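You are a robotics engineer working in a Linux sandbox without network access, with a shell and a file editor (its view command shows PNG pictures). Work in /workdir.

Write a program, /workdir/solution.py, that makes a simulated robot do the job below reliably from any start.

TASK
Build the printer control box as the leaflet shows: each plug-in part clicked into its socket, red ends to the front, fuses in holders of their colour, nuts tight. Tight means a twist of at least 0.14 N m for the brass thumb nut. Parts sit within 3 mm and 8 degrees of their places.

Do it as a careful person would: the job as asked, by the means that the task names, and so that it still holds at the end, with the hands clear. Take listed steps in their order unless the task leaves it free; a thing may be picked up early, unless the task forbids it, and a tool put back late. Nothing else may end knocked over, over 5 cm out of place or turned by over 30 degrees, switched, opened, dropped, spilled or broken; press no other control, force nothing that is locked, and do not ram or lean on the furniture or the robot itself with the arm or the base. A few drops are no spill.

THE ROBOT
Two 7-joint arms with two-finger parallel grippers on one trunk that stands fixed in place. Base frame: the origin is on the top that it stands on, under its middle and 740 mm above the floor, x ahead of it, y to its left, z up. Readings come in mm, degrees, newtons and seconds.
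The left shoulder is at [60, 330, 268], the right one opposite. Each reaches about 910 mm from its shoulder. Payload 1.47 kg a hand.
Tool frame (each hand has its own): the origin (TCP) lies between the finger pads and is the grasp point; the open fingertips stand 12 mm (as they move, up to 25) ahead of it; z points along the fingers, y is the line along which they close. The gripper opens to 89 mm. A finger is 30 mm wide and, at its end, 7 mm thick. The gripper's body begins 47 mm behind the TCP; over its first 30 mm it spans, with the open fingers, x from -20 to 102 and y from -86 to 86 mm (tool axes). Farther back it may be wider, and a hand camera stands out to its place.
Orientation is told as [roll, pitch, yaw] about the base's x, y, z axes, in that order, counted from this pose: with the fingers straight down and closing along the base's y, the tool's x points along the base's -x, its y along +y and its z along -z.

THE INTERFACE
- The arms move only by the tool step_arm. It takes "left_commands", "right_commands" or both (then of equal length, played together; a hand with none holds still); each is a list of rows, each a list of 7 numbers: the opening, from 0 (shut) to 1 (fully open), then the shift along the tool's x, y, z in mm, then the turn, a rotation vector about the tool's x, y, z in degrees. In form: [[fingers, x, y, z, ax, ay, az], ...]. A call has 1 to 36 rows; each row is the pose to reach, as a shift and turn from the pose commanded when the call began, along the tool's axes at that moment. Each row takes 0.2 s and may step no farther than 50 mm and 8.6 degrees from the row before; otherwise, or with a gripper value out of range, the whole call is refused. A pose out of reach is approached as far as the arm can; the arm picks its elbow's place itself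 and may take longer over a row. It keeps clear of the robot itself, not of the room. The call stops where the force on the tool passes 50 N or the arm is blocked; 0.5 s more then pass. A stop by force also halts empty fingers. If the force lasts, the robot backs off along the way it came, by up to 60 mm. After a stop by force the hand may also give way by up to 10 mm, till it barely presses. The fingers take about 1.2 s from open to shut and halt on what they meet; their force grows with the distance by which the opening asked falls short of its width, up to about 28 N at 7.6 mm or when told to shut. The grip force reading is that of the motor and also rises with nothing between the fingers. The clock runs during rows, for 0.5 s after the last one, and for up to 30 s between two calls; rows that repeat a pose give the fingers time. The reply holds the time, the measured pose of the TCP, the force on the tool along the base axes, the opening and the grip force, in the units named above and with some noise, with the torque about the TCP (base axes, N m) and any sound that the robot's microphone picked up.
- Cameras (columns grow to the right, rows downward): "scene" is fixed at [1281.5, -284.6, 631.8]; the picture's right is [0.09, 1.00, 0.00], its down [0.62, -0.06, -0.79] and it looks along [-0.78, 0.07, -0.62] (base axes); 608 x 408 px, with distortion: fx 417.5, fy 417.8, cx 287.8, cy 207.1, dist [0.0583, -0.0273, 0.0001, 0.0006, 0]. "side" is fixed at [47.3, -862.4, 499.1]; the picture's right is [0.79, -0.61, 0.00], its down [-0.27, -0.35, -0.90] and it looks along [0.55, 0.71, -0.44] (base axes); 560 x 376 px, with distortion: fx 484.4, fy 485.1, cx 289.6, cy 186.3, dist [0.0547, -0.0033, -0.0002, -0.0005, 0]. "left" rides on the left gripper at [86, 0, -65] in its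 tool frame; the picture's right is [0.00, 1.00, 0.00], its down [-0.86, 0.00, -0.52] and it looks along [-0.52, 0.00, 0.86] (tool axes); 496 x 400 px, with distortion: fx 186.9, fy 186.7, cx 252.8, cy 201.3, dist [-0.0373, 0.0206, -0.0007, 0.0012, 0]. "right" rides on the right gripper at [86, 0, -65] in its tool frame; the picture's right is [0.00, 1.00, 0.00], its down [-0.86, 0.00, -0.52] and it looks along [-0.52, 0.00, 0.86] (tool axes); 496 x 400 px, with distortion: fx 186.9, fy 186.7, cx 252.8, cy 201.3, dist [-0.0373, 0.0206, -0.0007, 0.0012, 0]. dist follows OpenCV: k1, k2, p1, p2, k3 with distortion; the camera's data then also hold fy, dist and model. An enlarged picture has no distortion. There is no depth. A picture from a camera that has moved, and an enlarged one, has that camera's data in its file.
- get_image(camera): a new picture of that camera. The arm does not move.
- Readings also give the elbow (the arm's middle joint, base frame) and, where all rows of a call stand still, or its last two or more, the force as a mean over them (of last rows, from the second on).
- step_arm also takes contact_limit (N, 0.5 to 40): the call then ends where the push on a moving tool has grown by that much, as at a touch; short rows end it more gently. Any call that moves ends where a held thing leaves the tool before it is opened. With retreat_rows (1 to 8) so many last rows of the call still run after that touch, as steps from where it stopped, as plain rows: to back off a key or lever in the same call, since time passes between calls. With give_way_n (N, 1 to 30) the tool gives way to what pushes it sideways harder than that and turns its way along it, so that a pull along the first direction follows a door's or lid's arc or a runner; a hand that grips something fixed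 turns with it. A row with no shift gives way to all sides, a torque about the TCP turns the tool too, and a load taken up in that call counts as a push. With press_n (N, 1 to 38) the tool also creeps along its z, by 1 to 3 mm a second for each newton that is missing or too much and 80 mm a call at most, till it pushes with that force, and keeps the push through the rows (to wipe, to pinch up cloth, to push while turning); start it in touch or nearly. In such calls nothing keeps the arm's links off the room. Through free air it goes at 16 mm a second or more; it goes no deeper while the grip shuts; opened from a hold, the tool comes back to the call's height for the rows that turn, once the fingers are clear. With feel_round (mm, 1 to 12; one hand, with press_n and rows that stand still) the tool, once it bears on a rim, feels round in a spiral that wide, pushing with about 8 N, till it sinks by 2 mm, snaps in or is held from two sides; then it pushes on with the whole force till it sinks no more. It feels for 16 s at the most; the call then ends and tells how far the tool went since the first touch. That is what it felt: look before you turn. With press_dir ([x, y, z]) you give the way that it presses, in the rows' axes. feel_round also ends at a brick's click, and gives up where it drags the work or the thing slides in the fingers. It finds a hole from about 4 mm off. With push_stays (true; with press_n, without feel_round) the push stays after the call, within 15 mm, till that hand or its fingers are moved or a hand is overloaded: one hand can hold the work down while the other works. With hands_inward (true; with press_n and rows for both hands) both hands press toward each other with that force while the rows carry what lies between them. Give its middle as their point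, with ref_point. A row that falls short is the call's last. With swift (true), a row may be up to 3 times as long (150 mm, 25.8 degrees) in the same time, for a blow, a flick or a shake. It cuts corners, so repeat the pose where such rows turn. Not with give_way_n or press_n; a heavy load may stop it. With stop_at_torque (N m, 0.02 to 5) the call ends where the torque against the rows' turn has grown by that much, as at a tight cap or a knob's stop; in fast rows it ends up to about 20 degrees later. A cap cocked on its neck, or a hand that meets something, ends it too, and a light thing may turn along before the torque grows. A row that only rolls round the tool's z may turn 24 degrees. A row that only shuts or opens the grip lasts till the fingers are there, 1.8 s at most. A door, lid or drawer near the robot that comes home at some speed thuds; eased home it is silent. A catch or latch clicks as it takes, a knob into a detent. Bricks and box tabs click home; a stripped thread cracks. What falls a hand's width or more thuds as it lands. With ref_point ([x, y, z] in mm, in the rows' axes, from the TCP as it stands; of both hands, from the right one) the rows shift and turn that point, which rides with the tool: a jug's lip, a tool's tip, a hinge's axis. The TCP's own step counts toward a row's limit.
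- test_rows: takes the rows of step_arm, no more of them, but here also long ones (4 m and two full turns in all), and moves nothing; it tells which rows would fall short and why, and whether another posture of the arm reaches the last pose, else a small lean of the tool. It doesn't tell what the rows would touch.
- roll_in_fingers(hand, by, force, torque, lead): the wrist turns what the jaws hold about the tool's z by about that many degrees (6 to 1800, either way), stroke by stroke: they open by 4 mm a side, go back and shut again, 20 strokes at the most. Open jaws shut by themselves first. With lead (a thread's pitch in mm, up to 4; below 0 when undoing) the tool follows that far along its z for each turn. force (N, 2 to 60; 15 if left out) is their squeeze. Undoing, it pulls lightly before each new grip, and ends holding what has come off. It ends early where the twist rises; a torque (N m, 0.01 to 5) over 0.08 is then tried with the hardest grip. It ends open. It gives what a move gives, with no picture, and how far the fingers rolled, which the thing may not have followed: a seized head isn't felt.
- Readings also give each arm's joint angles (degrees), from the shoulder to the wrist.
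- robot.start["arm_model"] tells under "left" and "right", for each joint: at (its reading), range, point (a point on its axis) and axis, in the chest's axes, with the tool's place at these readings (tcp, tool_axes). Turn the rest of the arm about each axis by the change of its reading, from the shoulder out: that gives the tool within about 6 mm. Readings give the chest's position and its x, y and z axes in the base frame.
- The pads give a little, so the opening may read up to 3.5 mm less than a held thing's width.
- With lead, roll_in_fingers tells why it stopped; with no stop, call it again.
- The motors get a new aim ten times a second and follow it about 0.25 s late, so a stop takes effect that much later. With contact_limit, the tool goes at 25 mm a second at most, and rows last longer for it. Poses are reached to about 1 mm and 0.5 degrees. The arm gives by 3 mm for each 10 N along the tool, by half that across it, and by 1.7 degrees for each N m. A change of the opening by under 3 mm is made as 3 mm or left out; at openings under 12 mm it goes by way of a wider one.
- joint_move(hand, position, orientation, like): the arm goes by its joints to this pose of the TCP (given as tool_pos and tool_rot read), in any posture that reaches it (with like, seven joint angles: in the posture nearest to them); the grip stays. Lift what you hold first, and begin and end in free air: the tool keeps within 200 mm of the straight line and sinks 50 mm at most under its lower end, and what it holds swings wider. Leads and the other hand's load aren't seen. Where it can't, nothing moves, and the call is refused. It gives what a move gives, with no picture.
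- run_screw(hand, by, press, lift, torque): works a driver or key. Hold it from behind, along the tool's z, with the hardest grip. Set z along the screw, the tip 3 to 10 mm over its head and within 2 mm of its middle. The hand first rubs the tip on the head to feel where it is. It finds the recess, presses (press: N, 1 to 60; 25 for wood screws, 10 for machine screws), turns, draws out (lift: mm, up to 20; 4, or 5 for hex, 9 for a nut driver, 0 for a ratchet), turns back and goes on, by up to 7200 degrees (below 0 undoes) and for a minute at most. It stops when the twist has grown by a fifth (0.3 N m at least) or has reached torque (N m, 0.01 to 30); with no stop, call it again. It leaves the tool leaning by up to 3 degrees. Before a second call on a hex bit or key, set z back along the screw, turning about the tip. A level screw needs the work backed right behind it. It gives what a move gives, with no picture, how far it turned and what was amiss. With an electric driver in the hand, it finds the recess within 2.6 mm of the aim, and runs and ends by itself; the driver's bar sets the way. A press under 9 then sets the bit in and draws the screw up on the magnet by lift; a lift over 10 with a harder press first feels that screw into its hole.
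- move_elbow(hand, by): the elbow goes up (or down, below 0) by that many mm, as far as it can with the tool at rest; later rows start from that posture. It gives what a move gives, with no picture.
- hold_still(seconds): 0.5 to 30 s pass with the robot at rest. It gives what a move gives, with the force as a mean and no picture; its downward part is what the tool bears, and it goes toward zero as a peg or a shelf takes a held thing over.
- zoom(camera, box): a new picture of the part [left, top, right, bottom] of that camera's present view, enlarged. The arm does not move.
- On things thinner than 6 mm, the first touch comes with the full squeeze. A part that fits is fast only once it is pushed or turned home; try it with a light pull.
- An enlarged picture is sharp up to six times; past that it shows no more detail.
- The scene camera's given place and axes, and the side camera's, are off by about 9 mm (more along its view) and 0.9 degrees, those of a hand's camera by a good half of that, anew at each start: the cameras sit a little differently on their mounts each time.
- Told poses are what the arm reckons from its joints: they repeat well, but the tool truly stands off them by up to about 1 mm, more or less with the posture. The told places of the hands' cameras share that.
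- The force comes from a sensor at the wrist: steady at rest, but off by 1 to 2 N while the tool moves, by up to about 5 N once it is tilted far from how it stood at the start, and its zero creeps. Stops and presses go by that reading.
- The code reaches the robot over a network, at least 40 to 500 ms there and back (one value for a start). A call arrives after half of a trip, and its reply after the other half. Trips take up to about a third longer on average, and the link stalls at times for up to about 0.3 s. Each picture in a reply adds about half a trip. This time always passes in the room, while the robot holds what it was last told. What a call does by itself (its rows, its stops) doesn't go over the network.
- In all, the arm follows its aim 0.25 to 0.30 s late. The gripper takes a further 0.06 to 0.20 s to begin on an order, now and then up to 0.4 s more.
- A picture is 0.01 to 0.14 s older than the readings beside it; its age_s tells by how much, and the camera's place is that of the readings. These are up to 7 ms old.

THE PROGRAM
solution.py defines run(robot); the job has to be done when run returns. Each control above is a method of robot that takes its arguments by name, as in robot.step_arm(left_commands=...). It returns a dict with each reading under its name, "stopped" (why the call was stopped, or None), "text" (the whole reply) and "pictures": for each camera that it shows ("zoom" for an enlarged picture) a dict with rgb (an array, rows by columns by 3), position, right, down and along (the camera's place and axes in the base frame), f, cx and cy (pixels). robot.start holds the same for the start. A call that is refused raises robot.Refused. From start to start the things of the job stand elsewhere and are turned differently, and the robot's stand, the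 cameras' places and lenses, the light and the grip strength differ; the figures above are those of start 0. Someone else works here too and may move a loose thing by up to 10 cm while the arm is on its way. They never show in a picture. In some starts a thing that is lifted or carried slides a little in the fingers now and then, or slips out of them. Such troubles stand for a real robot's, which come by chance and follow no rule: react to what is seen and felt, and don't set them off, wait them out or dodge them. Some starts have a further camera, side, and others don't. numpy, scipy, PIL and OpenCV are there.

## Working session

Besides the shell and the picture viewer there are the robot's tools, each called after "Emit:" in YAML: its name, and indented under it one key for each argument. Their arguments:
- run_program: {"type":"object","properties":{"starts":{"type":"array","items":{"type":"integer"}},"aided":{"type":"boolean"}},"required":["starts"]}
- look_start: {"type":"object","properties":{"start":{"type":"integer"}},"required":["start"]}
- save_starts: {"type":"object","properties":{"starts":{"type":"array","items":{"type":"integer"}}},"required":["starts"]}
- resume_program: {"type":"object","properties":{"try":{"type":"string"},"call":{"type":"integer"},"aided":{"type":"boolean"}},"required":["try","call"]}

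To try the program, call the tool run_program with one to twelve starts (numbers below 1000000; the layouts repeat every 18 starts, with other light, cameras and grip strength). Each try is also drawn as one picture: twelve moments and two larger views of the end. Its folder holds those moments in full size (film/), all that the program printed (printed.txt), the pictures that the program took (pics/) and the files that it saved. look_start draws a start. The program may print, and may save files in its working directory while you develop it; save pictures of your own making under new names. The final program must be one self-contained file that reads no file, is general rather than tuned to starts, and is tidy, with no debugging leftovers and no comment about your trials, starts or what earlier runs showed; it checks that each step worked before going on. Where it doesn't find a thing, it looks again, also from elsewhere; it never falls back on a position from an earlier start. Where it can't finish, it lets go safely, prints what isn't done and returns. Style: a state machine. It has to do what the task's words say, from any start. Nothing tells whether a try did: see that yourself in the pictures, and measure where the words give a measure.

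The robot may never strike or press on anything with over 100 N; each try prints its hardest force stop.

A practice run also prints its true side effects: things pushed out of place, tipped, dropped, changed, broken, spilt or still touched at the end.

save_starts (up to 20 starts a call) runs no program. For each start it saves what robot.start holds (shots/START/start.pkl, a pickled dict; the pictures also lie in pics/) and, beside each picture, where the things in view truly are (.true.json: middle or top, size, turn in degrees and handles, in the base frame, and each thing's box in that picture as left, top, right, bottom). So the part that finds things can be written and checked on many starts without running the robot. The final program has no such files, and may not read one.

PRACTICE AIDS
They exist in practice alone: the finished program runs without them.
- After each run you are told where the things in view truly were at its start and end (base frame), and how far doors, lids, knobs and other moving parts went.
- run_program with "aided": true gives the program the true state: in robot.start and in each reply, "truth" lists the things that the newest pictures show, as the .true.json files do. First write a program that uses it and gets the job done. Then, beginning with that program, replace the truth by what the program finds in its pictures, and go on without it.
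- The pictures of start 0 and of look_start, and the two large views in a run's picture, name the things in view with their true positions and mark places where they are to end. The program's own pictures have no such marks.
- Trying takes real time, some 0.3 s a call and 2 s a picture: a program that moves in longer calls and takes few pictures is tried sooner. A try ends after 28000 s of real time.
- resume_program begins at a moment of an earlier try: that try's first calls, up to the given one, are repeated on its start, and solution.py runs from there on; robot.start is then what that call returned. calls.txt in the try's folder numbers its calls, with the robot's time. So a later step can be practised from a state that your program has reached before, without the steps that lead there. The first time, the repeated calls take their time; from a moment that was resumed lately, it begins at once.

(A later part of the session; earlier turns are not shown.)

```bash
cd /workdir && cat src/n_plan.py src/o_hands.py src/p_job.py
```

```text
# ----------------------------------------------------------------------------
# Planning: a grasp that suits both where a part lies and where it is to go
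# ----------------------------------------------------------------------------
GAPS = ((5.0, 0.0), (3.2, 0.6), (2.2, 1.5))  # between pad and part while the hand is open, with their costs
RELEASE_GAP = 2.0
LEAST_OPENING = 12.5
HOVER = 32.0


def opening_for(width, gap):
    return min(max(width + 2 * gap, LEAST_OPENING), FULL_OPENING)


def way_out(tool):
    """Upward, in the plane of the pads."""
    return unit(EZ - tool[2, 1] * tool[:3, 1])


def lean_of(tools):
    return np.degrees(np.arccos(np.clip(-tools[..., 2, 2], -1, 1)))


@dataclass(eq=False)
class Grasps:
    """All the ways to lay the pads on one handle with the tool turned one way; in the part's frame."""

    kind: Kind
    handle: Handle
    axes: np.ndarray

    @cached_property
    def tool(self):
        return pose((self.handle.low + self.handle.high) / 2 - fingertip(self.handle.width) * self.axes[:, 2], self.axes)

    @cached_property
    def choices(self):
        """The shifts of the tool at which the pads hold enough of the handle and meet nothing else of the part; and their costs."""
        size, width = self.handle.high - self.handle.low, self.handle.width
        steps = [(np.arange(12) - 5.5) / 12 * side if k != self.handle.axis else (0,) for k, side in enumerate(size)]
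        face, whole = lattice(*steps) @ self.axes, np.prod(size) / width
        offsets = lattice(np.arange(-20, 21, 2.0), (0,), np.arange(-9, 12, 0.7))
        covered = (np.abs(face[:, 0] - offsets[:, :1]) < PAD_HALF_WIDTH - 1) & (face[:, 2] < offsets[:, 2:] - 0.8)
        areas = covered.mean(1) * whole
        off_centre = np.abs(covered @ face[:, 0]) / np.maximum(covered.sum(1), 1)
        fingers = hand_boxes(width + 12, width + 0.9).grown((1.2, 0, 1.4)).at(self.tool)
        shifts = offsets @ self.axes.T
        good = (areas > 11) & (fingers.clearance(self.kind.boxes, shifts, 1.0) > 0)
        return shifts[good], (60 / np.maximum(areas, 1) + 0.1 * off_centre + 0.03 * np.abs(offsets[:, 0]))[good]


@cache
def grasps_of(kind):
    found = []
    for handle, angle, sign in itertools.product(kind.handles, range(0, 360, 5), SIGNS):
        across = sign * np.eye(3)[handle.axis]
        along = turn(across, angle) @ np.eye(3)[handle.axis - 1]
        found.append(Grasps(kind, handle, np.column_stack([np.cross(across, along), across, along])))
    return found


@dataclass
class Move:
    """One carry of a part, from its pose to a target pose."""

    start: np.ndarray
    target: np.ndarray
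    grasp: np.ndarray  # the tool in the part's frame
    width: float
    opening: float
    cost: float
    place: object = None  # the place that the part is fitted into; none where it is only set down


class Planner:
    def __init__(self, kinematics, bench, thing):
        self.kinematics, self.bench, self.kind = kinematics, bench, thing.kind
        self.standing = Boxes.join([bench.standing([thing]), bench.beyond])

    def crowding(self, hand, tool, shifts):
        """The cost of having the hand at each shift from a pose; without end where it does not fit."""
        hand = hand.at(tool)
        costs = np.full(len(shifts), np.inf)
        above = hand.clearance(self.bench.floor, shifts, 3.0)
        fits = above > 0.6
        if fits.any():
            room = hand.clearance(self.standing, shifts[fits], 7.0)
            costs[fits] = np.where(room > 1.0, 4 / np.maximum(room, 1) - 4 / 7 + 0.8 / above[fits], np.inf)
        return costs

    def arm_is_clear(self, joints):
        return link_boxes(self.kinematics.chain(joints)[0][0]).clearance(Boxes.join([self.standing, self.bench.floor]), enough=1.0)[0] > -15

    def take_costs(self, grasps, start, slack):
        """For each choice of the grasps: the cost of taking the part where it lies, and the opening to do it with."""
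        shifts, costs = grasps.choices
        tool, width = start @ grasps.tool, grasps.handle.width
        openings = np.array([opening_for(width, gap + slack) for gap, _ in GAPS])
        each = np.array([extra + self.crowding(hand_boxes(opening, width, 6), tool, shifts @ start[:3, :3].T)
                         for opening, (_, extra) in zip(openings, GAPS)])
        fingers = hand_boxes(openings[0]).at(grasps.tool)
        for rise in (5, 12, 20):
            each[:, fingers.clearance(self.kind.boxes, shifts + rise * way_out(tool) @ start[:3, :3], 1.0) < 0.6] = np.inf
        return costs + each.min(0), openings[each.argmin(0)]

    def search(self, start, targets, costs, most_lean, skews=(0,), follows=lambda k: True, wanted=5):
        """The cheapest move from the start pose to one of the targets."""
        targets = np.array(targets)
        ups, group = np.unique(targets[:, 2, :3].round(2), axis=0, return_inverse=True)
        options = []
        for spin, skew in itertools.product(self.kind.spins, skews):
            T = self.kind.turned(start, start[:3, :3].T @ turn(EZ, skew) @ start[:3, :3] @ spin)
            for grasps in grasps_of(self.kind):
                first, *later = np.degrees(np.arccos(np.clip(-np.vstack([T[2, :3], ups]) @ grasps.axes[:, 2], -1, 1)))
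                options += [(grasps.handle.cost + (first / 33) ** 2 + 2 * lean / most_lean + 3 * (lean / most_lean) ** 4 + abs(skew) / 5, grasps, T, up, skew)
                            for up, lean in enumerate(later) if first < 78 and lean <= most_lean + 1]
        if not options:
            return None
        postures, reached = self.kinematics.solve([T @ grasps.tool for _, grasps, T, _, _ in options], margin=9.0)
        bases, moves = strain(postures) + [option[0] for option in options], []
        for index in [index for index in np.argsort(bases) if reached[index]]:
            (_, grasps, T, up, skew), base, posture = options[index], bases[index], postures[index]
            if len(moves) >= wanted or any(move.cost < base + 1 for move in moves):
                break
            mine = np.nonzero(group.ravel() == up)[0]
            shifts, width = grasps.choices[0], grasps.handle.width
            hand = hand_boxes(width + 2 * RELEASE_GAP, width, 6)
            sample_target = targets[mine[0]]
            if not len(shifts) or hand.at(sample_target @ grasps.tool).clearance(self.bench.floor, shifts @ sample_target[:3, :3].T, 1.0).max() < 0.6:
                continue
            taking, openings = self.take_costs(grasps, T, self.kind.shape.radius * abs(np.radians(skew)) * 0.7)
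            if taking.min() == np.inf or not self.arm_is_clear(posture):
                continue
            shifts, openings, taking = (values[taking < np.inf] for values in (shifts, openings, taking))
            ends, within = self.kinematics.solve(targets[mine] @ grasps.tool, margin=12.0)
            extra = np.array(costs)[mine] + 0.002 * np.abs(ends - posture).max(1) + strain(ends)
            for k in [k for k in np.argsort(extra) if within[k]][:40]:
                target = targets[mine[k]]
                total = taking + self.crowding(hand, target @ grasps.tool, shifts @ target[:3, :3].T)
                grasp = shifted(grasps.tool, shifts[total.argmin()])
                if total.min() < np.inf and self.arm_is_clear(ends[k]) and self.can_reach(T @ grasp, posture) and follows(mine[k]):
                    moves.append(Move(T, target, grasp, width, openings[total.argmin()], base + extra[k] + total.min()))
                    break
        return min(moves, key=lambda move: move.cost, default=None)

    def can_reach(self, tool, posture):
        outward = 6 * unit(tool[:3, 3] - self.kinematics.shoulder)
        return self.kinematics.solve([shifted(tool, outward + rise * way_out(tool)) for rise in (0, HOVER)], posture)[1].all()

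    def into(self, place, start, wanted=5):
        """A move straight into a place."""
        targets = [self.kind.turned(place.pose, axes) for axes in self.kind.symmetries]
        move = self.search(start, targets, np.zeros(len(targets)), place.joint.most_lean, wanted=wanted)
        return move and replace(move, place=place)

    @cached_property
    def spots(self):
        """Free spots on the kit board to set the part down on, with their costs."""
        radius = self.kind.shape.radius
        inset = 0.6 * radius + 12
        points = apply(self.bench.kit, lattice(*(np.arange(low + inset, high - inset, 10.0) for low, high in BOARD.T), (0,)))
        room = self.standing.distances(points + 3 * EZ).min(1) - radius
        reach = np.linalg.norm((points - self.kinematics.shoulder)[:, :2], axis=1)
        costs = np.where(room > 10, 40 / np.clip(room, 10, 50) + (np.maximum(np.abs(reach - 470) - 110, 0) / 70) ** 2, np.inf)
        spots = []
        while costs.min() < 9 and len(spots) < 16:
            spots.append((points[costs.argmin()], costs.min()))
            costs = np.where(np.linalg.norm(points - spots[-1][0], axis=1) < 45, np.inf, costs)
        return spots

    def aside(self, start, ups, then, skews=(0,)):
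        """A move to a free spot, with one of these sides up, from which the next step can be made."""
        targets, costs = [], []
        for up, (spot, cost), yaw in itertools.product(ups, self.spots, range(0, 360, 20)):
            axes = turn(EZ, yaw) @ swing(up, EZ)
            heights = self.kind.shape.hull @ axes[2]
            targets.append(pose(spot - axes @ self.kind.shape.middle * (1, 1, 0) - heights.min() * EZ, axes))
            costs.append(cost + 0.1 * np.ptp(heights) + 0.5 * axes[:, 2] @ unit((spot - self.kinematics.shoulder) * (1, 1, 0)))
        tried = {}

        def follows(k):
            if k not in tried and len(tried) < 25:
                tried[k] = then(targets[k])
            return tried.get(k)

        return self.search(start, targets, costs - np.min(costs), 76, skews, follows) if targets else None

    def stood_up(self, place, start, sure=False):
        """A move that leaves the part upright and within reach."""
        if "fuse" in self.kind.name:
            moves = [self.into(holder, start) for holder in self.bench.free_holders()]
            return min(filter(None, moves), key=lambda move: move.cost, default=None)
        return self.aside(start, np.unique(self.kind.symmetries[:, 2].round(), axis=0), lambda T: sure or self.into(place, T, 1))

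    def plan(self, place, start):
        """The next move that brings the part nearer to its place."""
        def can_go_on(T):
            return self.into(place, T, 1) or self.stood_up(place, T, True)

        sides = [EX, -EX, EY, -EY] if self.kind.tumbles else []
        present = max(sides + [EZ, -EZ], key=lambda up: up @ start[2, :3])
        return (self.into(place, start) or self.stood_up(place, start) or self.aside(start, sides, can_go_on)
                or self.aside(start, [present], lambda T: present[2] < 0 or can_go_on(T), (0, -12, 12, -24, 24)))


# ----------------------------------------------------------------------------
# Handling: taking a part, setting it down, fitting it and pushing it home
# ----------------------------------------------------------------------------
WORLD = np.eye(4)
SPIRAL = np.array([angle / 360 * turn(EZ, angle) @ EX for angle in 170 * np.sqrt(np.arange(65))])


class Hands:
    def __init__(self, arm, bench):
        self.arm, self.bench = arm, bench
        self.held = None  # the part between the fingers
        self.grasp = None  # the tool in its frame
        self.width = 0.0

    def rise(self, by=HOVER):
        self.arm.shift(by * way_out(self.arm.aim), stride=10)

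    def refind(self, thing, view):
        """Moves a part to where one more view shows it; its score there."""
        self.bench.screen([view], [thing])
        prior = doubts(thing.pose, WORLD, (3, 3, 0.3), (1, 1, 3))
        found, score = fit_edges(thing.kind.shape, thing.pose, [view], (8,) + REACHES, prior, thing.pose)
        score += 0.5 * Clues(view, self.bench.ground, thing.kind, thing.middle, 0).colour_score(found)
        if score > FOUND:
            thing.pose = found
        return score

    def take(self, thing, move):
        arm, turned, out = self.arm, inverse(thing.pose) @ move.start, way_out(move.start @ move.grasp)
        arm.set_opening(move.opening)
        arm.travel(shifted(move.start @ move.grasp, HOVER * out), self.bench.obstacles())
        if self.refind(thing, arm.look(thing.corners, 10)) < FOUND:
            raise Setback("the part is no longer where it was")
        tool = thing.pose @ turned @ move.grasp
        top = np.max((thing.corners - apply(tool, fingertip(move.opening) * EZ)) @ out) + PAD_HALF_WIDTH * abs(tool[2, 0])
        short = arm.approach(tool, out, (np.clip(top + 2, 7, HOVER - 4), 3, 0))
        if short > 3:
            raise Setback(f"the fingers met something {short:.0f} mm above their grasp")
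        if arm.stopped:
            arm.shift(0.7 * out)
        arm.set_opening(0)
        self.held, self.width = thing, move.width
        self.grasp = move.grasp @ pose(apply(inverse(tool), arm.tool[:3, 3]) * (1, 0, 1))
        if not self.holds():
            self.let_go()
            raise Setback("the fingers did not shut on the part as planned")
        arm.shift(6 * out, stride=3)
        self.rise()
        self.study_hold()

    def holds(self):
        return -3.5 < self.arm.width - self.width < 1.8

    def study_hold(self):
        """Measures how the part sits in the fingers."""
        arm, thing = self.arm, self.held
        thing.pose = expected = arm.tool @ inverse(self.grasp)
        view = arm.look(thing.corners, 6)
        if not self.holds():
            raise Setback("the part has slipped")
        prior = doubts(expected, arm.tool, (3, 2, 0.3), (0.3, 8, 0.3))
        thing.pose, thing.score = fit_edges(thing.kind.shape, expected, [view], (12, 8, 8) + REACHES, prior, expected)
        self.grasp = inverse(thing.pose) @ arm.tool
        arm.load = thing.kind.boxes.at(inverse(self.grasp))

    def carry(self, target, height):
        self.arm.travel(shifted(target @ self.grasp, height * EZ), self.bench.obstacles([self.held]))
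        self.study_hold()

    def let_go(self):
        """Opens the fingers as far as there is room, up to 5 mm a side."""
        arm, others = self.arm, self.bench.standing([self.held])
        self.held.pose = arm.tool @ inverse(self.grasp)
        gaps = [gap for gap in (5, 4, 3) if hand_boxes(arm.width + 2 * gap).at(arm.tool).clearance(others)[0] > 1]
        arm.set_opening(opening_for(arm.width, max(gaps, default=RELEASE_GAP)))
        self.held = arm.load = None

    def set_down(self, target):
        self.carry(target, 25)
        short = self.arm.approach(target @ self.grasp, EZ, (3, -4), 2.5)
        if short > 4:
            raise Setback(f"the part met something {short:.0f} mm above the board")
        self.let_go()
        self.rise()

    def refind_host(self, place):
        host = place.carrier
        view = self.arm.look(host.corners if place.host is not self.bench.box else np.vstack([host.corners, self.held.corners]), 4)
        others = [thing.boxes.grown(0.5) for thing in self.bench.things if thing is not host]
        view.screens = Boxes.join([view.hand.grown(1), *others] + [self.bench.box.boxes] * (host is not self.bench.box))
        prior = doubts(host.pose, WORLD, (2, 2, 0.4), (0.1, 0.1, 1))
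        found, score = fit_edges(host.kind.shape, host.pose, [view], REACHES, prior, host.pose)
        if score > 0.3:
            host.pose = found
        return score

    def insert(self, move):
        """Lowers the held part into a place; where it meets the rim, it slides round in a spiral until it sinks in."""
        arm, place, joint = self.arm, move.place, move.place.joint
        seat = inverse(place.pose) @ move.target
        self.carry(move.target, joint.mouth + 12)
        self.refind_host(place)
        goal = place.pose @ seat @ self.grasp
        arm.clicked = False
        height = rim = arm.approach(goal, EZ, (joint.mouth + 6, joint.mouth + 2, joint.mouth - 3, -4))
        step = 0
        while height > joint.inside:
            if step == len(SPIRAL) - 1:
                arm.press(1)
                self.rise(joint.mouth + 12)
                raise Setback(f"the part stays {height:.0f} mm above its seat")
            arm.press(4, SPIRAL[step + 1:step + 5] - SPIRAL[step])
            height, step = arm.tool[2, 3] - goal[2, 3], step + 4
            if height < rim - 2:
                rim, step = height, 0
        for force in (10, 20) if joint.snaps else (5,):
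            if not arm.clicked:
                arm.press(force)
        arm.press(1)
        return arm.tool[:3, 3] - goal[:3, 3]

    def push_home(self, thing):
        """Pushes on the part's top with shut fingers until it clicks."""
        arm, handle = self.arm, thing.kind.handles[0]
        top = apply(thing.pose, (*(handle.low + handle.high)[:2] / 2, handle.high[2]))
        tool = pose(top + fingertip(0) * EZ, swing(arm.aim[:3, 2], -EZ) @ arm.aim[:3, :3])
        arm.set_opening(0)
        short = arm.approach(tool, EZ, (10, 3, -4))
        if abs(short) > 3.5:
            raise Setback("the fingertips did not meet the part's top where it should be")
        for force in (22, 30, 38):
            if not arm.clicked:
                arm.press(force)
        arm.press(1)
        thing.pose = shifted(thing.pose, (arm.tool[2, 3] - tool[2, 3]) * EZ)
        self.rise(20)

    def tighten(self):
        arm = self.arm
        for _ in range(6):
            reply = arm.call("roll_in_fingers", hand=arm.side, by=1800, force=20, torque=0.25, lead=0.8)
            if "twist" in reply["text"]:
                break
        arm.aim, arm.opening = arm.tool, arm.width
        self.held.pose = arm.tool @ inverse(self.grasp)
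        self.held = arm.load = None


# ----------------------------------------------------------------------------
# The job, as a state machine: each state does one step and returns the next
# ----------------------------------------------------------------------------
class Job:
    def __init__(self, robot):
        self.robot = robot
        self.arm = self.bench = self.eyes = self.hands = None
        self.place = self.thing = self.move = None
        self.tries = Counter()

    def run(self):
        state = self.find_box
        while state:
            try:
                state = state()
            except Setback as setback:
                print(f"{self.place.name if self.place else 'setting up'}: {setback}")
                state = self.recover

    def find_box(self):
        kit = guess_kit([View(picture) for picture in self.robot.start["pictures"].values()])
        arms = [Arm(self.robot, side) for side in ("left", "right")]
        shoulders = [arm.kinematics.shoulder for arm in arms]
        self.arm, idle = sorted(arms, key=lambda arm: apply(inverse(kit), arm.kinematics.shoulder)[1])
        idle.fold_away()
        kit, self.arm.correction, score = calibrate(Eyes(self.arm, Bench(kit, shoulders)).box_views(0), kit)
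        self.bench = Bench(kit, shoulders)
        self.eyes, self.hands = Eyes(self.arm, self.bench), Hands(self.arm, self.bench)
        return self.survey

    def survey(self):
        views = self.eyes.survey_views(250, (-300, 0, 300), 0)
        self.bench.ground = self.bench.ground or Ground(self.bench.kit, views)
        self.bench.discover(views)
        return self.choose

    def choose(self):
        self.place = next((place for place in self.bench.places if place.part is None and self.tries[place] < 3 and place.carrier), None)
        if self.place is None:
            return None
        fitted = [place.part for place in self.bench.places]
        loose = [thing for thing in self.bench.of_kind(self.place.kind) if thing not in fitted]
        if not loose:
            raise Setback("no such part is in view")
        self.thing = max(loose, key=lambda thing: thing.score)
        return self.inspect

    def inspect(self):
        thing = self.thing
        self.arm.set_opening(FULL_OPENING)
        views = self.eyes.close_views(thing, [])
        self.bench.screen(views, [thing])
        found, thing.score = search_pose(thing.kind, views, self.bench.ground, thing.middle, 10, self.bench.floors(thing.kind, thing.middle, 10))
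        if thing.score < FOUND:
            raise Setback("the part is not where it was seen")
        thing.pose = found
        return self.take

    def take(self):
        self.move = Planner(self.arm.kinematics, self.bench, self.thing).plan(self.place, self.thing.pose)
        if self.move is None:
            self.thing.score = 0
            raise Setback("no grasp reaches the part")
        self.hands.take(self.thing, self.move)
        return self.fit if self.move.place else self.set_down

    def set_down(self):
        self.hands.set_down(self.move.target)
        return self.inspect

    def fit(self):
        self.hands.insert(self.move)
        if self.thing.kind.name == "nut":
            self.hands.tighten()
        else:
            self.hands.let_go()
        self.hands.rise()
        if self.move.place is not self.place:
            return self.inspect
        if self.place.joint.snaps and not self.arm.clicked:
            self.hands.push_home(self.thing)
        self.arm.set_opening(40)
        self.hands.refind(self.thing, self.arm.look(self.thing.corners, 10))
        self.place.part = self.thing
        return self.choose

    def recover(self):
        self.tries[self.place] += 1
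        if sum(self.tries.values()) > 12:
            return None
        if self.hands.held and self.hands.holds():
            self.hands.set_down(self.move.start)
        elif self.hands.held:
            self.hands.let_go()
        self.hands.rise()
        return self.choose


def run(robot):
    Job(robot).run()
```

```bash
cd /workdir && cat src/e_vision.py src/f_colour.py src/h_search.py
```

```text
# ----------------------------------------------------------------------------
# Pictures, and fitting a shape's edges to them
# ----------------------------------------------------------------------------
class View:
    """An undistorted picture with its camera's pose."""

    def __init__(self, picture, correction=None, hand=None):
        self.rgb = np.ascontiguousarray(picture["rgb"], dtype=np.uint8)
        if np.any(picture.get("dist", 0)):
            lens, plain = (np.array([[picture["f"], 0, picture["cx"]], [0, picture[name], picture["cy"]], [0, 0, 1]]) for name in ("fy", "f"))
            self.rgb = cv2.undistort(self.rgb, lens, np.array(picture["dist"], float), None, plain)
        axes = np.array([picture["right"], picture["down"], picture["along"]]).T
        self.told = pose(picture["position"], Rotation.from_matrix(axes).as_matrix())
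        self.camera = self.told if correction is None else self.told @ correction
        self.f, self.centre = float(picture["f"]), np.array([picture["cx"], picture["cy"]], float)
        self.size = np.array(self.rgb.shape[1::-1])
        self.screens = self.hand = hand  # boxes that may stand in front of what is looked at

    @property
    def eye(self):
        return self.camera[:3, 3]

    @cached_property
    def smooth(self):
        return cv2.GaussianBlur(self.rgb.astype(np.float32), (0, 0), 0.8)

    @cached_property
    def tones(self):
        """The picture, smoothed, with the contrast of dark parts raised."""
        return cv2.GaussianBlur(48.4 * (self.rgb.astype(np.float32) / 16 + 0.3) ** 0.6, (0, 0), 0.7)

    def project(self, points):
        local = (np.asarray(points) - self.eye) @ self.camera[:3, :3]
        return self.centre + self.f * local[..., :2] / np.maximum(local[..., 2:], 1.0)

    def rays(self, pixels):
        flat = (np.asarray(pixels, float) - self.centre) / self.f
        return flat @ self.camera[:3, :2].T + self.camera[:3, 2]

    def on_level(self, pixels, z):
        rays = self.rays(pixels)
        return self.eye + rays * ((z - self.eye[2]) / rays[..., 2:])

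    def shows(self, pixels, border=0):
        return np.all((pixels >= border) & (pixels <= self.size - 1 - border), axis=-1)

    def sees(self, points, border=3):
        seen = self.shows(self.project(points), border)
        return seen if self.screens is None else seen & ~self.screens.hides(points, self.eye)


def sample(image, pixels):
    pixels = pixels.astype(np.float32)
    return cv2.remap(image, pixels[..., 0], pixels[..., 1], cv2.INTER_LINEAR, borderMode=cv2.BORDER_REPLICATE)


def visible_edges(shape, T, view):
    chosen = shape.seen_edges(apply(inverse(T), view.eye))
    return chosen[view.sees(apply(T, shape.edge_points[chosen]))]


@dataclass
class Match:
    """For each edge point: how far off the picture's edge lies, and how that changes with the point."""

    points: np.ndarray
    gaps: np.ndarray
    across: np.ndarray
    slopes: np.ndarray
    strengths: np.ndarray


def match_edges(shape, T, view, chosen, reach, slip=0.0):
    points = apply(T, shape.edge_points[chosen])
    if not len(points):
        return Match(points, np.zeros(0), np.zeros((0, 2)), np.zeros((0, 3)), np.zeros(0))
    pixels = view.project(points)
    along = view.project(points + 0.1 * shape.edge_ways[chosen] @ T[:3, :3].T) - pixels
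    along /= np.linalg.norm(along, axis=1, keepdims=True) + 1e-9
    across = along[:, ::-1] * (1, -1)
    steps = np.arange(-int(2 * reach + 3), int(2 * reach + 3) + 1)
    line = (pixels + slip)[:, None] + steps[None, :, None] * across[:, None]
    before, on, after = (sample(view.tones, line + k * along[:, None]) for k in (-1.5, 0, 1.5))
    profile = (before + on + after) / 3
    rise = np.linalg.norm(profile[:, 2:] - profile[:, :-2], axis=2) / 2
    sideways = np.linalg.norm(after - before, axis=2)[:, 2:-2] / 3
    left, mid, right = rise[:, :-2], rise[:, 1:-1], rise[:, 2:]
    clean = np.maximum(mid - 1.5 * sideways - 0.5, 0) * ((mid >= left) & (mid > right))
    worth = clean / (clean + 4.0)
    best = np.argmax(np.sqrt(clean) * worth * np.exp(-0.5 * (steps[2:-2] / reach) ** 2), axis=1)
    pick = np.arange(len(points)), best
    gaps = steps[2:-2][best] + np.clip(0.5 * (right[pick] - left[pick]) / (2 * mid[pick] - left[pick] - right[pick] + 1e-6), -0.5, 0.5)
    local = (points - view.eye) @ view.camera[:3, :3]
    slopes = np.c_[across, -np.sum(across * local[:, :2], 1) / local[:, 2]] * (view.f / local[:, 2:])
    return Match(points, gaps, across, slopes @ view.camera[:3, :3].T, worth[pick])


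def pose_rows(match, T):
    """How each gap closes with a nudge of T in its own frame."""
    return np.hstack([match.slopes @ T[:3, :3], np.cross(match.points - T[:3, 3], match.slopes) @ T[:3, :3]])


def robust_step(rows, gaps, strengths, reach, stiffness, pull=0.0):
    """Least squares that sets outliers aside; stiffness and pull are a prior on the step."""
    step = np.zeros(rows.shape[1])
    for width in (2.5 * reach, 1.5 * reach, max(reach, 1.2)):
        weights = strengths * np.maximum(1 - ((gaps - rows @ step) / width) ** 2, 0) ** 2
        step = np.linalg.solve((rows.T * weights) @ rows + stiffness, (rows.T * weights) @ gaps + np.sum(stiffness * pull, 1))
    return step


def edge_score(matches):
    """The share of the edges that the pictures bear out."""
    gaps, strengths = (np.concatenate([getattr(m, name) for m in matches]) for name in ("gaps", "strengths"))
    return float(np.sum(strengths * np.exp(-0.5 * gaps**2)) / (len(gaps) + 5))


REACHES = (5, 3, 2, 1.3, 1.3)  # pixels, round by round
FREE = np.diag([0.3, 0.3, 0.3, 30.0, 30.0, 30.0])
LEVEL = np.diag([0.3, 0.3, 0.3, 1e12, 1e12, 30.0])


def doubts(T, frame, shifts, turns):
    """The stiffness of a prior on T, from how far it may be off along and about a frame's axes."""
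    axes = T[:3, :3].T @ frame[:3, :3]
    return block_diag(*(axes @ np.diag(80 / np.square(spread)) @ axes.T for spread in (shifts, np.radians(turns))))


def fit_edges(shape, T, views, reaches=REACHES, stiffness=FREE, anchor=None):
    """The pose near T at which the shape's edges lie on those of the pictures, and its score.

    Each picture may slip by a few pixels, as the arm knows the camera's place only so well.
    """
    seen_at, slips = None, np.zeros((len(views), 2))
    stiffness = block_diag(stiffness, np.eye(slips.size) * (6.0 if len(views) > 1 else 1e6))
    for reach in reaches:
        if seen_at is None or angle_between(seen_at, T) > 1.5 or distance(seen_at, T) > 1.0:
            seen_at, chosen = T, [visible_edges(shape, T, view) for view in views]
        matches = [match_edges(shape, T, view, c, reach, slip) for view, c, slip in zip(views, chosen, slips)]
        rows = np.hstack([np.vstack([pose_rows(m, T) for m in matches]), block_diag(*[m.across for m in matches])])
        back = np.eye(4) if anchor is None else inverse(T) @ anchor
        pull = np.r_[back[:3, 3], np.radians(turn_vector(back[:3, :3])), -slips.ravel()]
        step = robust_step(rows, np.concatenate([m.gaps for m in matches]), np.concatenate([m.strengths for m in matches]),
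                           reach, stiffness, pull)
        T, slips = T @ nudge(step), slips + step[6:].reshape(-1, 2)
    return T, edge_score(matches)


# ----------------------------------------------------------------------------
# Colours
# ----------------------------------------------------------------------------
HUES = {"blue": (220, 22, 0.52), "green": (135, 30, 0.3), "red": (0, 14, 0.5), "yellow": (48, 12, 0.45), "brass": (42, 16, 0.35),
        "purple": (282, 28, 0.28), "orange": (20, 12, 0.45)}


def ramp(value, low, high):
    return np.clip((value - low) / (high - low), 0, 1)


def hue_saturation(rgb):
    return cv2.cvtColor((np.asarray(rgb, np.float32) + 6) / 261, cv2.COLOR_RGB2HSV)


def tint(hsv, hue, spread, saturation):
    """How surely each pixel has about this hue and at least this saturation."""
    off = np.abs((hsv[..., 0] - hue + 180) % 360 - 180)
    return ramp(off, spread + 5, spread - 5) * ramp(hsv[..., 1], saturation - 0.08, saturation + 0.08)


def chroma(rgb):
    return np.log((rgb[..., ::2] + 6) / (rgb[..., 1:2] + 6))


class Ground:
    """The kit board on the table: where it lies, and the colours that the hand's camera gives both."""

    def __init__(self, kit, views):
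        self.kit, self.to_kit = kit, inverse(kit)
        boards, tables = [], []
        for view in views:
            pixels = grid(np.arange(4, view.size[0], 9), np.arange(4, view.size[1], 9))[..., :2].reshape(-1, 2)
            points = view.on_level(pixels, kit[2, 3])
            rgb, inset = view.rgb[pixels[:, 1].astype(int), pixels[:, 0].astype(int)] + 1.0, self.inset(points)
            seen = view.sees(points) & (view.rays(pixels)[:, 2] < -0.3)
            board, table = rgb[seen & (inset > 5)], rgb[seen & (inset < -15) & (inset > -70)]
            if min(len(board), len(table)) > 150:
                tables.append(np.median(table, 0))
                blueness = (board / tables[-1])[:, 2] / (board / tables[-1])[:, 0]
                boards += list(board[(blueness > 1.2) & (blueness < 2)] / tables[-1])
        if not boards:
            raise Setback("the kit board is not in view")
        self.grey = np.median([table / table[1] for table in tables], 0).astype(np.float32)
        self.board = np.median(boards, 0).astype(np.float32)

    def inset(self, points):
        """How far inside the kit board's rim each point lies."""
        local = apply(self.to_kit, points)[..., :2]
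        return np.minimum(local - BOARD[0], BOARD[1] - local).min(-1)

    def level(self, points):
        return self.kit[2, 3] - BOARD_THICKNESS * (self.inset(points) < 0)

    def read(self, view, pixels):
        """For some pixels: their colours, and how much they have the hue of the board and of the table."""
        rgb = sample(view.smooth, pixels) / self.grey
        hsv = hue_saturation(rgb)
        over_board = self.inset(view.on_level(pixels, self.kit[2, 3])) > 0
        blue = chroma(90 * self.board)
        board = ramp(np.linalg.norm(chroma(rgb) - blue, axis=-1) / np.linalg.norm(blue), 0.9, 0.55) * over_board
        return rgb[..., 1] + 1, hsv, board, ramp(hsv[..., 1], 0.32, 0.16) * ~over_board

    def table_tone(self, view, pixels=None):
        """How bright the table is, or would be, among the pixels or in the whole view."""
        whole = pixels is None
        pixels = grid(np.arange(4, view.size[0], 9), np.arange(4, view.size[1], 9))[..., :2] if whole else pixels
        bright, _, board, table = self.read(view, pixels)
        plain = (np.maximum(board, table) > 0.8) & view.shows(pixels) & (self.inset(view.on_level(pixels, self.kit[2, 3])) > (-40 if whole else -200))
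        if plain.mean() < 0.03:
            return 80.0 if whole else self.table_tone(view)
        return np.percentile((bright / np.where(board > 0.8, self.board[1], 1))[plain], 60)

    def roughness(self, view, points):
        """For a grid of points, how surely the view shows an edge on the otherwise plain table."""
        pixels = view.project(points)
        scale = view.f / np.linalg.norm(points.mean((0, 1)) - view.eye)
        tone = cv2.GaussianBlur(view.tones.mean(2), (0, 0), 0.5 * scale)
        slope = cv2.GaussianBlur(np.hypot(*np.gradient(tone)) * scale, (0, 0), scale)
        return ramp(sample(slope, pixels), 1.0, 2.5) * (self.inset(view.on_level(pixels, self.kit[2, 3])) < -7)

    def evidence(self, view, points, stuffs):
        """For a grid of points and each stuff: from 1, the view shows that stuff there, to -1, it does not."""
        pixels = view.project(points)
        bright, hsv, board, table = self.read(view, pixels)
        bright = bright / self.table_tone(view, pixels[::3, ::3])
        board, table = board * ramp(bright, 0.55, 0.95), table * ramp(bright, 0.5, 0.85) * ramp(bright, 1.45, 1.2)
        dull = ramp(hsv[..., 1] * np.minimum(hsv[..., 2] * 3, 1), 0.5, 0.3)
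        likes = {"black": dull * ramp(bright, 1.5, 1.0) * (1 - board), "metal": 0.55 + 0.25 * dull, "hole": 0.5,
                 "white": dull * (0.6 + 0.4 * ramp(bright, 0.8, 1.5)),
                 "grey": ramp(hsv[..., 1], 0.32, 0.16) * (1 - board) * (0.5 + 0.5 * ramp(bright, 0.7, 1.3))}
        likes = [likes[stuff] if stuff in likes else tint(hsv, *HUES[stuff]) for stuff in stuffs]
        return np.array([like * (2 - np.maximum(1.25 * board, table)) - 1 for like in likes], np.float32)


# ----------------------------------------------------------------------------
# Finding how a part lies: a search over its poses by colours and edges
# ----------------------------------------------------------------------------
SLANTS = 8  # edge directions that are told apart


def sphere(count):
    z, angle = 1 - (2 * np.arange(count) + 1) / count, np.arange(count) * 2.39996
    return np.c_[np.sqrt(1 - z**2) * np.cos(angle), np.sqrt(1 - z**2) * np.sin(angle), z]


class Aspects:
    """A few face points and edge points of a shape, for each side that it can be seen from."""

    def __init__(self, shape, count):
        self.sides = sphere(220)
        faces, edges, weights = [], [], []
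        for side in self.sides:
            chosen, areas = shape.seen_faces(shape.middle + 300 * side)
            faces.append(chosen[evenly(areas, count)])
            chosen = shape.seen_edges(shape.middle + 300 * side)
            lengths = np.linalg.norm(np.cross(shape.edge_ways[chosen], side), axis=1) * shape.spacing
            edges.append(chosen[evenly(lengths, count)])
            weights.append(areas.sum())
        self.face_points, self.face_stuffs = shape.face_points[faces] - shape.middle, shape.face_stuffs[faces]
        self.edge_points, self.edge_ways = shape.edge_points[edges] - shape.middle, shape.edge_ways[edges]
        self.area = np.mean(weights)
        self.weights = np.array(weights) / self.area


def edge_evidence(flat, scale):
    """For each edge direction, how surely a picture has such an edge at each pixel."""
    gx, gy = (cv2.Sobel(flat, cv2.CV_32F, *order, scale=scale / 8) for order in ((1, 0), (0, 1)))
    xx, yy, xy = (cv2.GaussianBlur(np.einsum("ijk,ijk->ij", a, b), (0, 0), 1.0) for a, b in ((gx, gx), (gy, gy), (gx, gy)))
    power = np.hypot(xx - yy, 2 * xy) + 1e-6
    strength = np.maximum(np.sqrt(power) - 0.7 * cv2.blur(np.minimum(np.sqrt(power), 4), (11, 11)) - 0.3, 0)
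    strength /= strength + 2.5
    angles = 2 * np.pi * np.arange(SLANTS, dtype=np.float32) / SLANTS
    return [strength * ramp(((yy - xx) * np.cos(a) - 2 * xy * np.sin(a)) / power, 0.35, 0.85) for a in angles]


class Clues:
    """What one view says about a part near a point, laid out on the level of that point."""

    def __init__(self, view, ground, kind, centre, leeway):
        shape = kind.shape
        self.view, self.kind, self.centre = view, kind, centre
        self.cell = min(shape.radius / 20, 2.0)
        self.half = int((1.7 * shape.radius + leeway + 8) / self.cell)
        fine = (np.arange(4 * self.half + 2) - 2 * self.half - 0.5) * self.cell / 2
        coarse = np.arange(-self.half, self.half + 1) * self.cell
        points = grid(coarse, coarse) + centre
        rays = (points[::3, ::3] - view.eye).reshape(-1, 3)
        sight = centre - view.eye
        seen = view.sees(view.eye + rays * ((sight @ sight) / (rays @ sight))[:, None]).reshape(points[::3, ::3].shape[:2])
        seen = cv2.erode(cv2.resize(seen.astype(np.float32), points.shape[:2], interpolation=cv2.INTER_NEAREST), np.ones((3, 3)))
        pitch = self.cell / 2 * view.f / (sight @ view.camera[:3, 2])
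        tones = view.tones if pitch < 1.5 else cv2.GaussianBlur(view.tones, (0, 0), 0.4 * pitch)
        edges = edge_evidence(sample(tones, view.project(grid(fine, fine) + centre)), 1 / min(pitch, np.sqrt(pitch)))
        edges = [cv2.resize(e, points.shape[:2], interpolation=cv2.INTER_AREA) for e in edges]
        self.colours = ground.evidence(view, points, shape.stuffs) * seen
        self.maps = []
        for blur in (1.8, 1.1, 0.6):
            spread = cv2.getStructuringElement(cv2.MORPH_ELLIPSE, (3, 3))
            layers = [*self.colours, *((cv2.dilate(e, spread, iterations=int(blur + 0.3)) - 0.3) * seen for e in edges)]
            self.maps.append(np.array([cv2.GaussianBlur(layer, (0, 0), blur) for layer in layers]).ravel())

    def lay(self, offsets):
        """Where points, given from the centre, come to lie in the maps."""
        eye = self.view.eye - self.centre
        return (eye[:2] + (offsets[..., :2] - eye[:2]) * (eye[2] / (eye[2] - offsets[..., 2:]))) / self.cell

    def index(self, layers, places):
        side = 2 * self.half + 1
        cells = np.clip(np.rint(places).astype(np.int32) + self.half, 0, side - 1)
        return ((layers * side + cells[..., 1]) * side + cells[..., 0]).astype(np.int32)

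    def rate(self, axes, offsets, shifts, stage):
        """A quick score for each pose (axes, and the middle's offset) with each further shift."""
        aspects = self.kind.aspects
        side = np.argmax((self.view.eye - self.centre) @ axes @ aspects.sides.T, axis=1)
        back = axes.transpose(0, 2, 1)
        faces = self.index(aspects.face_stuffs[side], self.lay(aspects.face_points[side] @ back + offsets[:, None]))
        points = aspects.edge_points[side] @ back + offsets[:, None]
        places = self.lay(points)
        ways = self.lay(points + aspects.edge_ways[side] @ back) - places
        slants = np.rint(np.arctan2(ways[..., 1], ways[..., 0]) * SLANTS / np.pi).astype(int) % SLANTS
        edges = self.index(len(self.colours) + slants, places)
        steps = (np.rint(self.lay(shifts)) @ (1, 2 * self.half + 1)).astype(np.int32)
        colour, edge = (self.maps[stage].take(at[:, :, None] + steps, mode="clip").mean(1) for at in (faces, edges))
        return colour * aspects.weights[side, None] + 1.5 * edge

    def colour_score(self, T):
        """How well the colours fit on the part, less how much its mark spills past its outline."""
        shape = self.kind.shape
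        chosen, areas = shape.seen_faces(apply(inverse(T), self.view.eye))
        at = self.index(shape.face_stuffs[chosen], self.lay(apply(T, shape.face_points[chosen]) - self.centre))
        outline = self.lay(apply(T, shape.hull) - self.centre)
        ways = np.array([turn(EZ, angle)[:2, 0] for angle in range(0, 360, 15)])
        middle = outline.mean(0)
        ring = middle + ways * (((outline - middle) @ ways.T).max(0)[:, None] + 3)
        spill = np.maximum(self.colours.ravel()[self.index(shape.stuffs.index(self.kind.mark), ring)], 0).mean()
        return self.colours.ravel()[at] @ areas / ((areas.sum() + self.kind.aspects.area) / 2) - spill


def lattice(*axes):
    return np.array(list(itertools.product(*axes)), float)


def distinct(kind, axes, offsets, scores, count, apart):
    """The best poses, leaving out those that resemble a better one."""
    scores, kept = scores.copy(), []
    while len(kept) < count and scores.max() > -np.inf:
        best = np.argmax(scores)
        kept.append(best)
        likeness = np.einsum("nij,sij->ns", axes, axes[best] @ kind.symmetries).max(1)
        scores[(likeness > 1 + 2 * np.cos(np.radians(apart))) & (np.linalg.norm(offsets - offsets[best], axis=1) < kind.shape.radius / 4)] = -np.inf
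    return kept


def search_pose(kind, views, ground, centre, leeway, floors, finalists=5):
    """The pose that fits the views best, for a part that lies within the leeway of a point on one of the floors; and its score."""
    shape = kind.shape
    clues = [Clues(view, ground, kind, centre, leeway) for view in views]
    cell = clues[0].cell
    step = min(20.0, 800 / shape.radius)
    axes = np.array([turn(EZ, yaw) @ rest for rest in kind.rests for yaw in np.arange(0, 360, step)])
    axes = axes[distinct(kind, axes, np.zeros((len(axes), 3)), np.zeros(len(axes)), len(axes), step / 3)]
    heights = -((shape.hull - shape.middle) @ axes[:, 2].T).min(0)
    offsets = np.outer(heights + min(floors) - centre[2], EZ)
    span = np.arange(-round(leeway / cell / 4), round(leeway / cell / 4) + 1) * cell * 4
    shifts = lattice(span, span, np.array(floors) - min(floors))
    shifts = shifts[np.hypot(shifts[:, 0], shifts[:, 1]) < leeway + 3 * cell]
    around = lattice(*[(0, -1, 1)] * 3)
    for stage, (count, shift) in enumerate(((24, 2.0), (12, 1.0), (finalists, 0))):
        scores = sum(clue.rate(axes, offsets, shifts, stage) for clue in clues)
        offsets = offsets + shifts[scores.argmax(1)]
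        kept = distinct(kind, axes, offsets, scores.max(1), count, 1.2 * step)
        axes, offsets = axes[kept], offsets[kept]
        if shift:
            turns = Rotation.from_rotvec(around * step / (2 + 2 * stage), degrees=True).as_matrix()
            axes, offsets = (turns @ axes[:, None]).reshape(-1, 3, 3), np.repeat(offsets, len(turns), axis=0)
            shifts = around * shift * cell
    results = []
    for R, offset in zip(axes, offsets):
        T, edges = fit_edges(shape, pose(centre + offset - R @ shape.middle, R), views, (9, 6) * (not kind.tumbles) + REACHES)
        in_sight = sum(view.sees(apply(T, shape.hull)).mean() for view in views) / min(len(views), 2)
        results.append((T, (edges + 0.5 * np.mean([clue.colour_score(T) for clue in clues])) * min(in_sight / 0.7, 1)))
    return max(results, key=lambda result: result[1])
```

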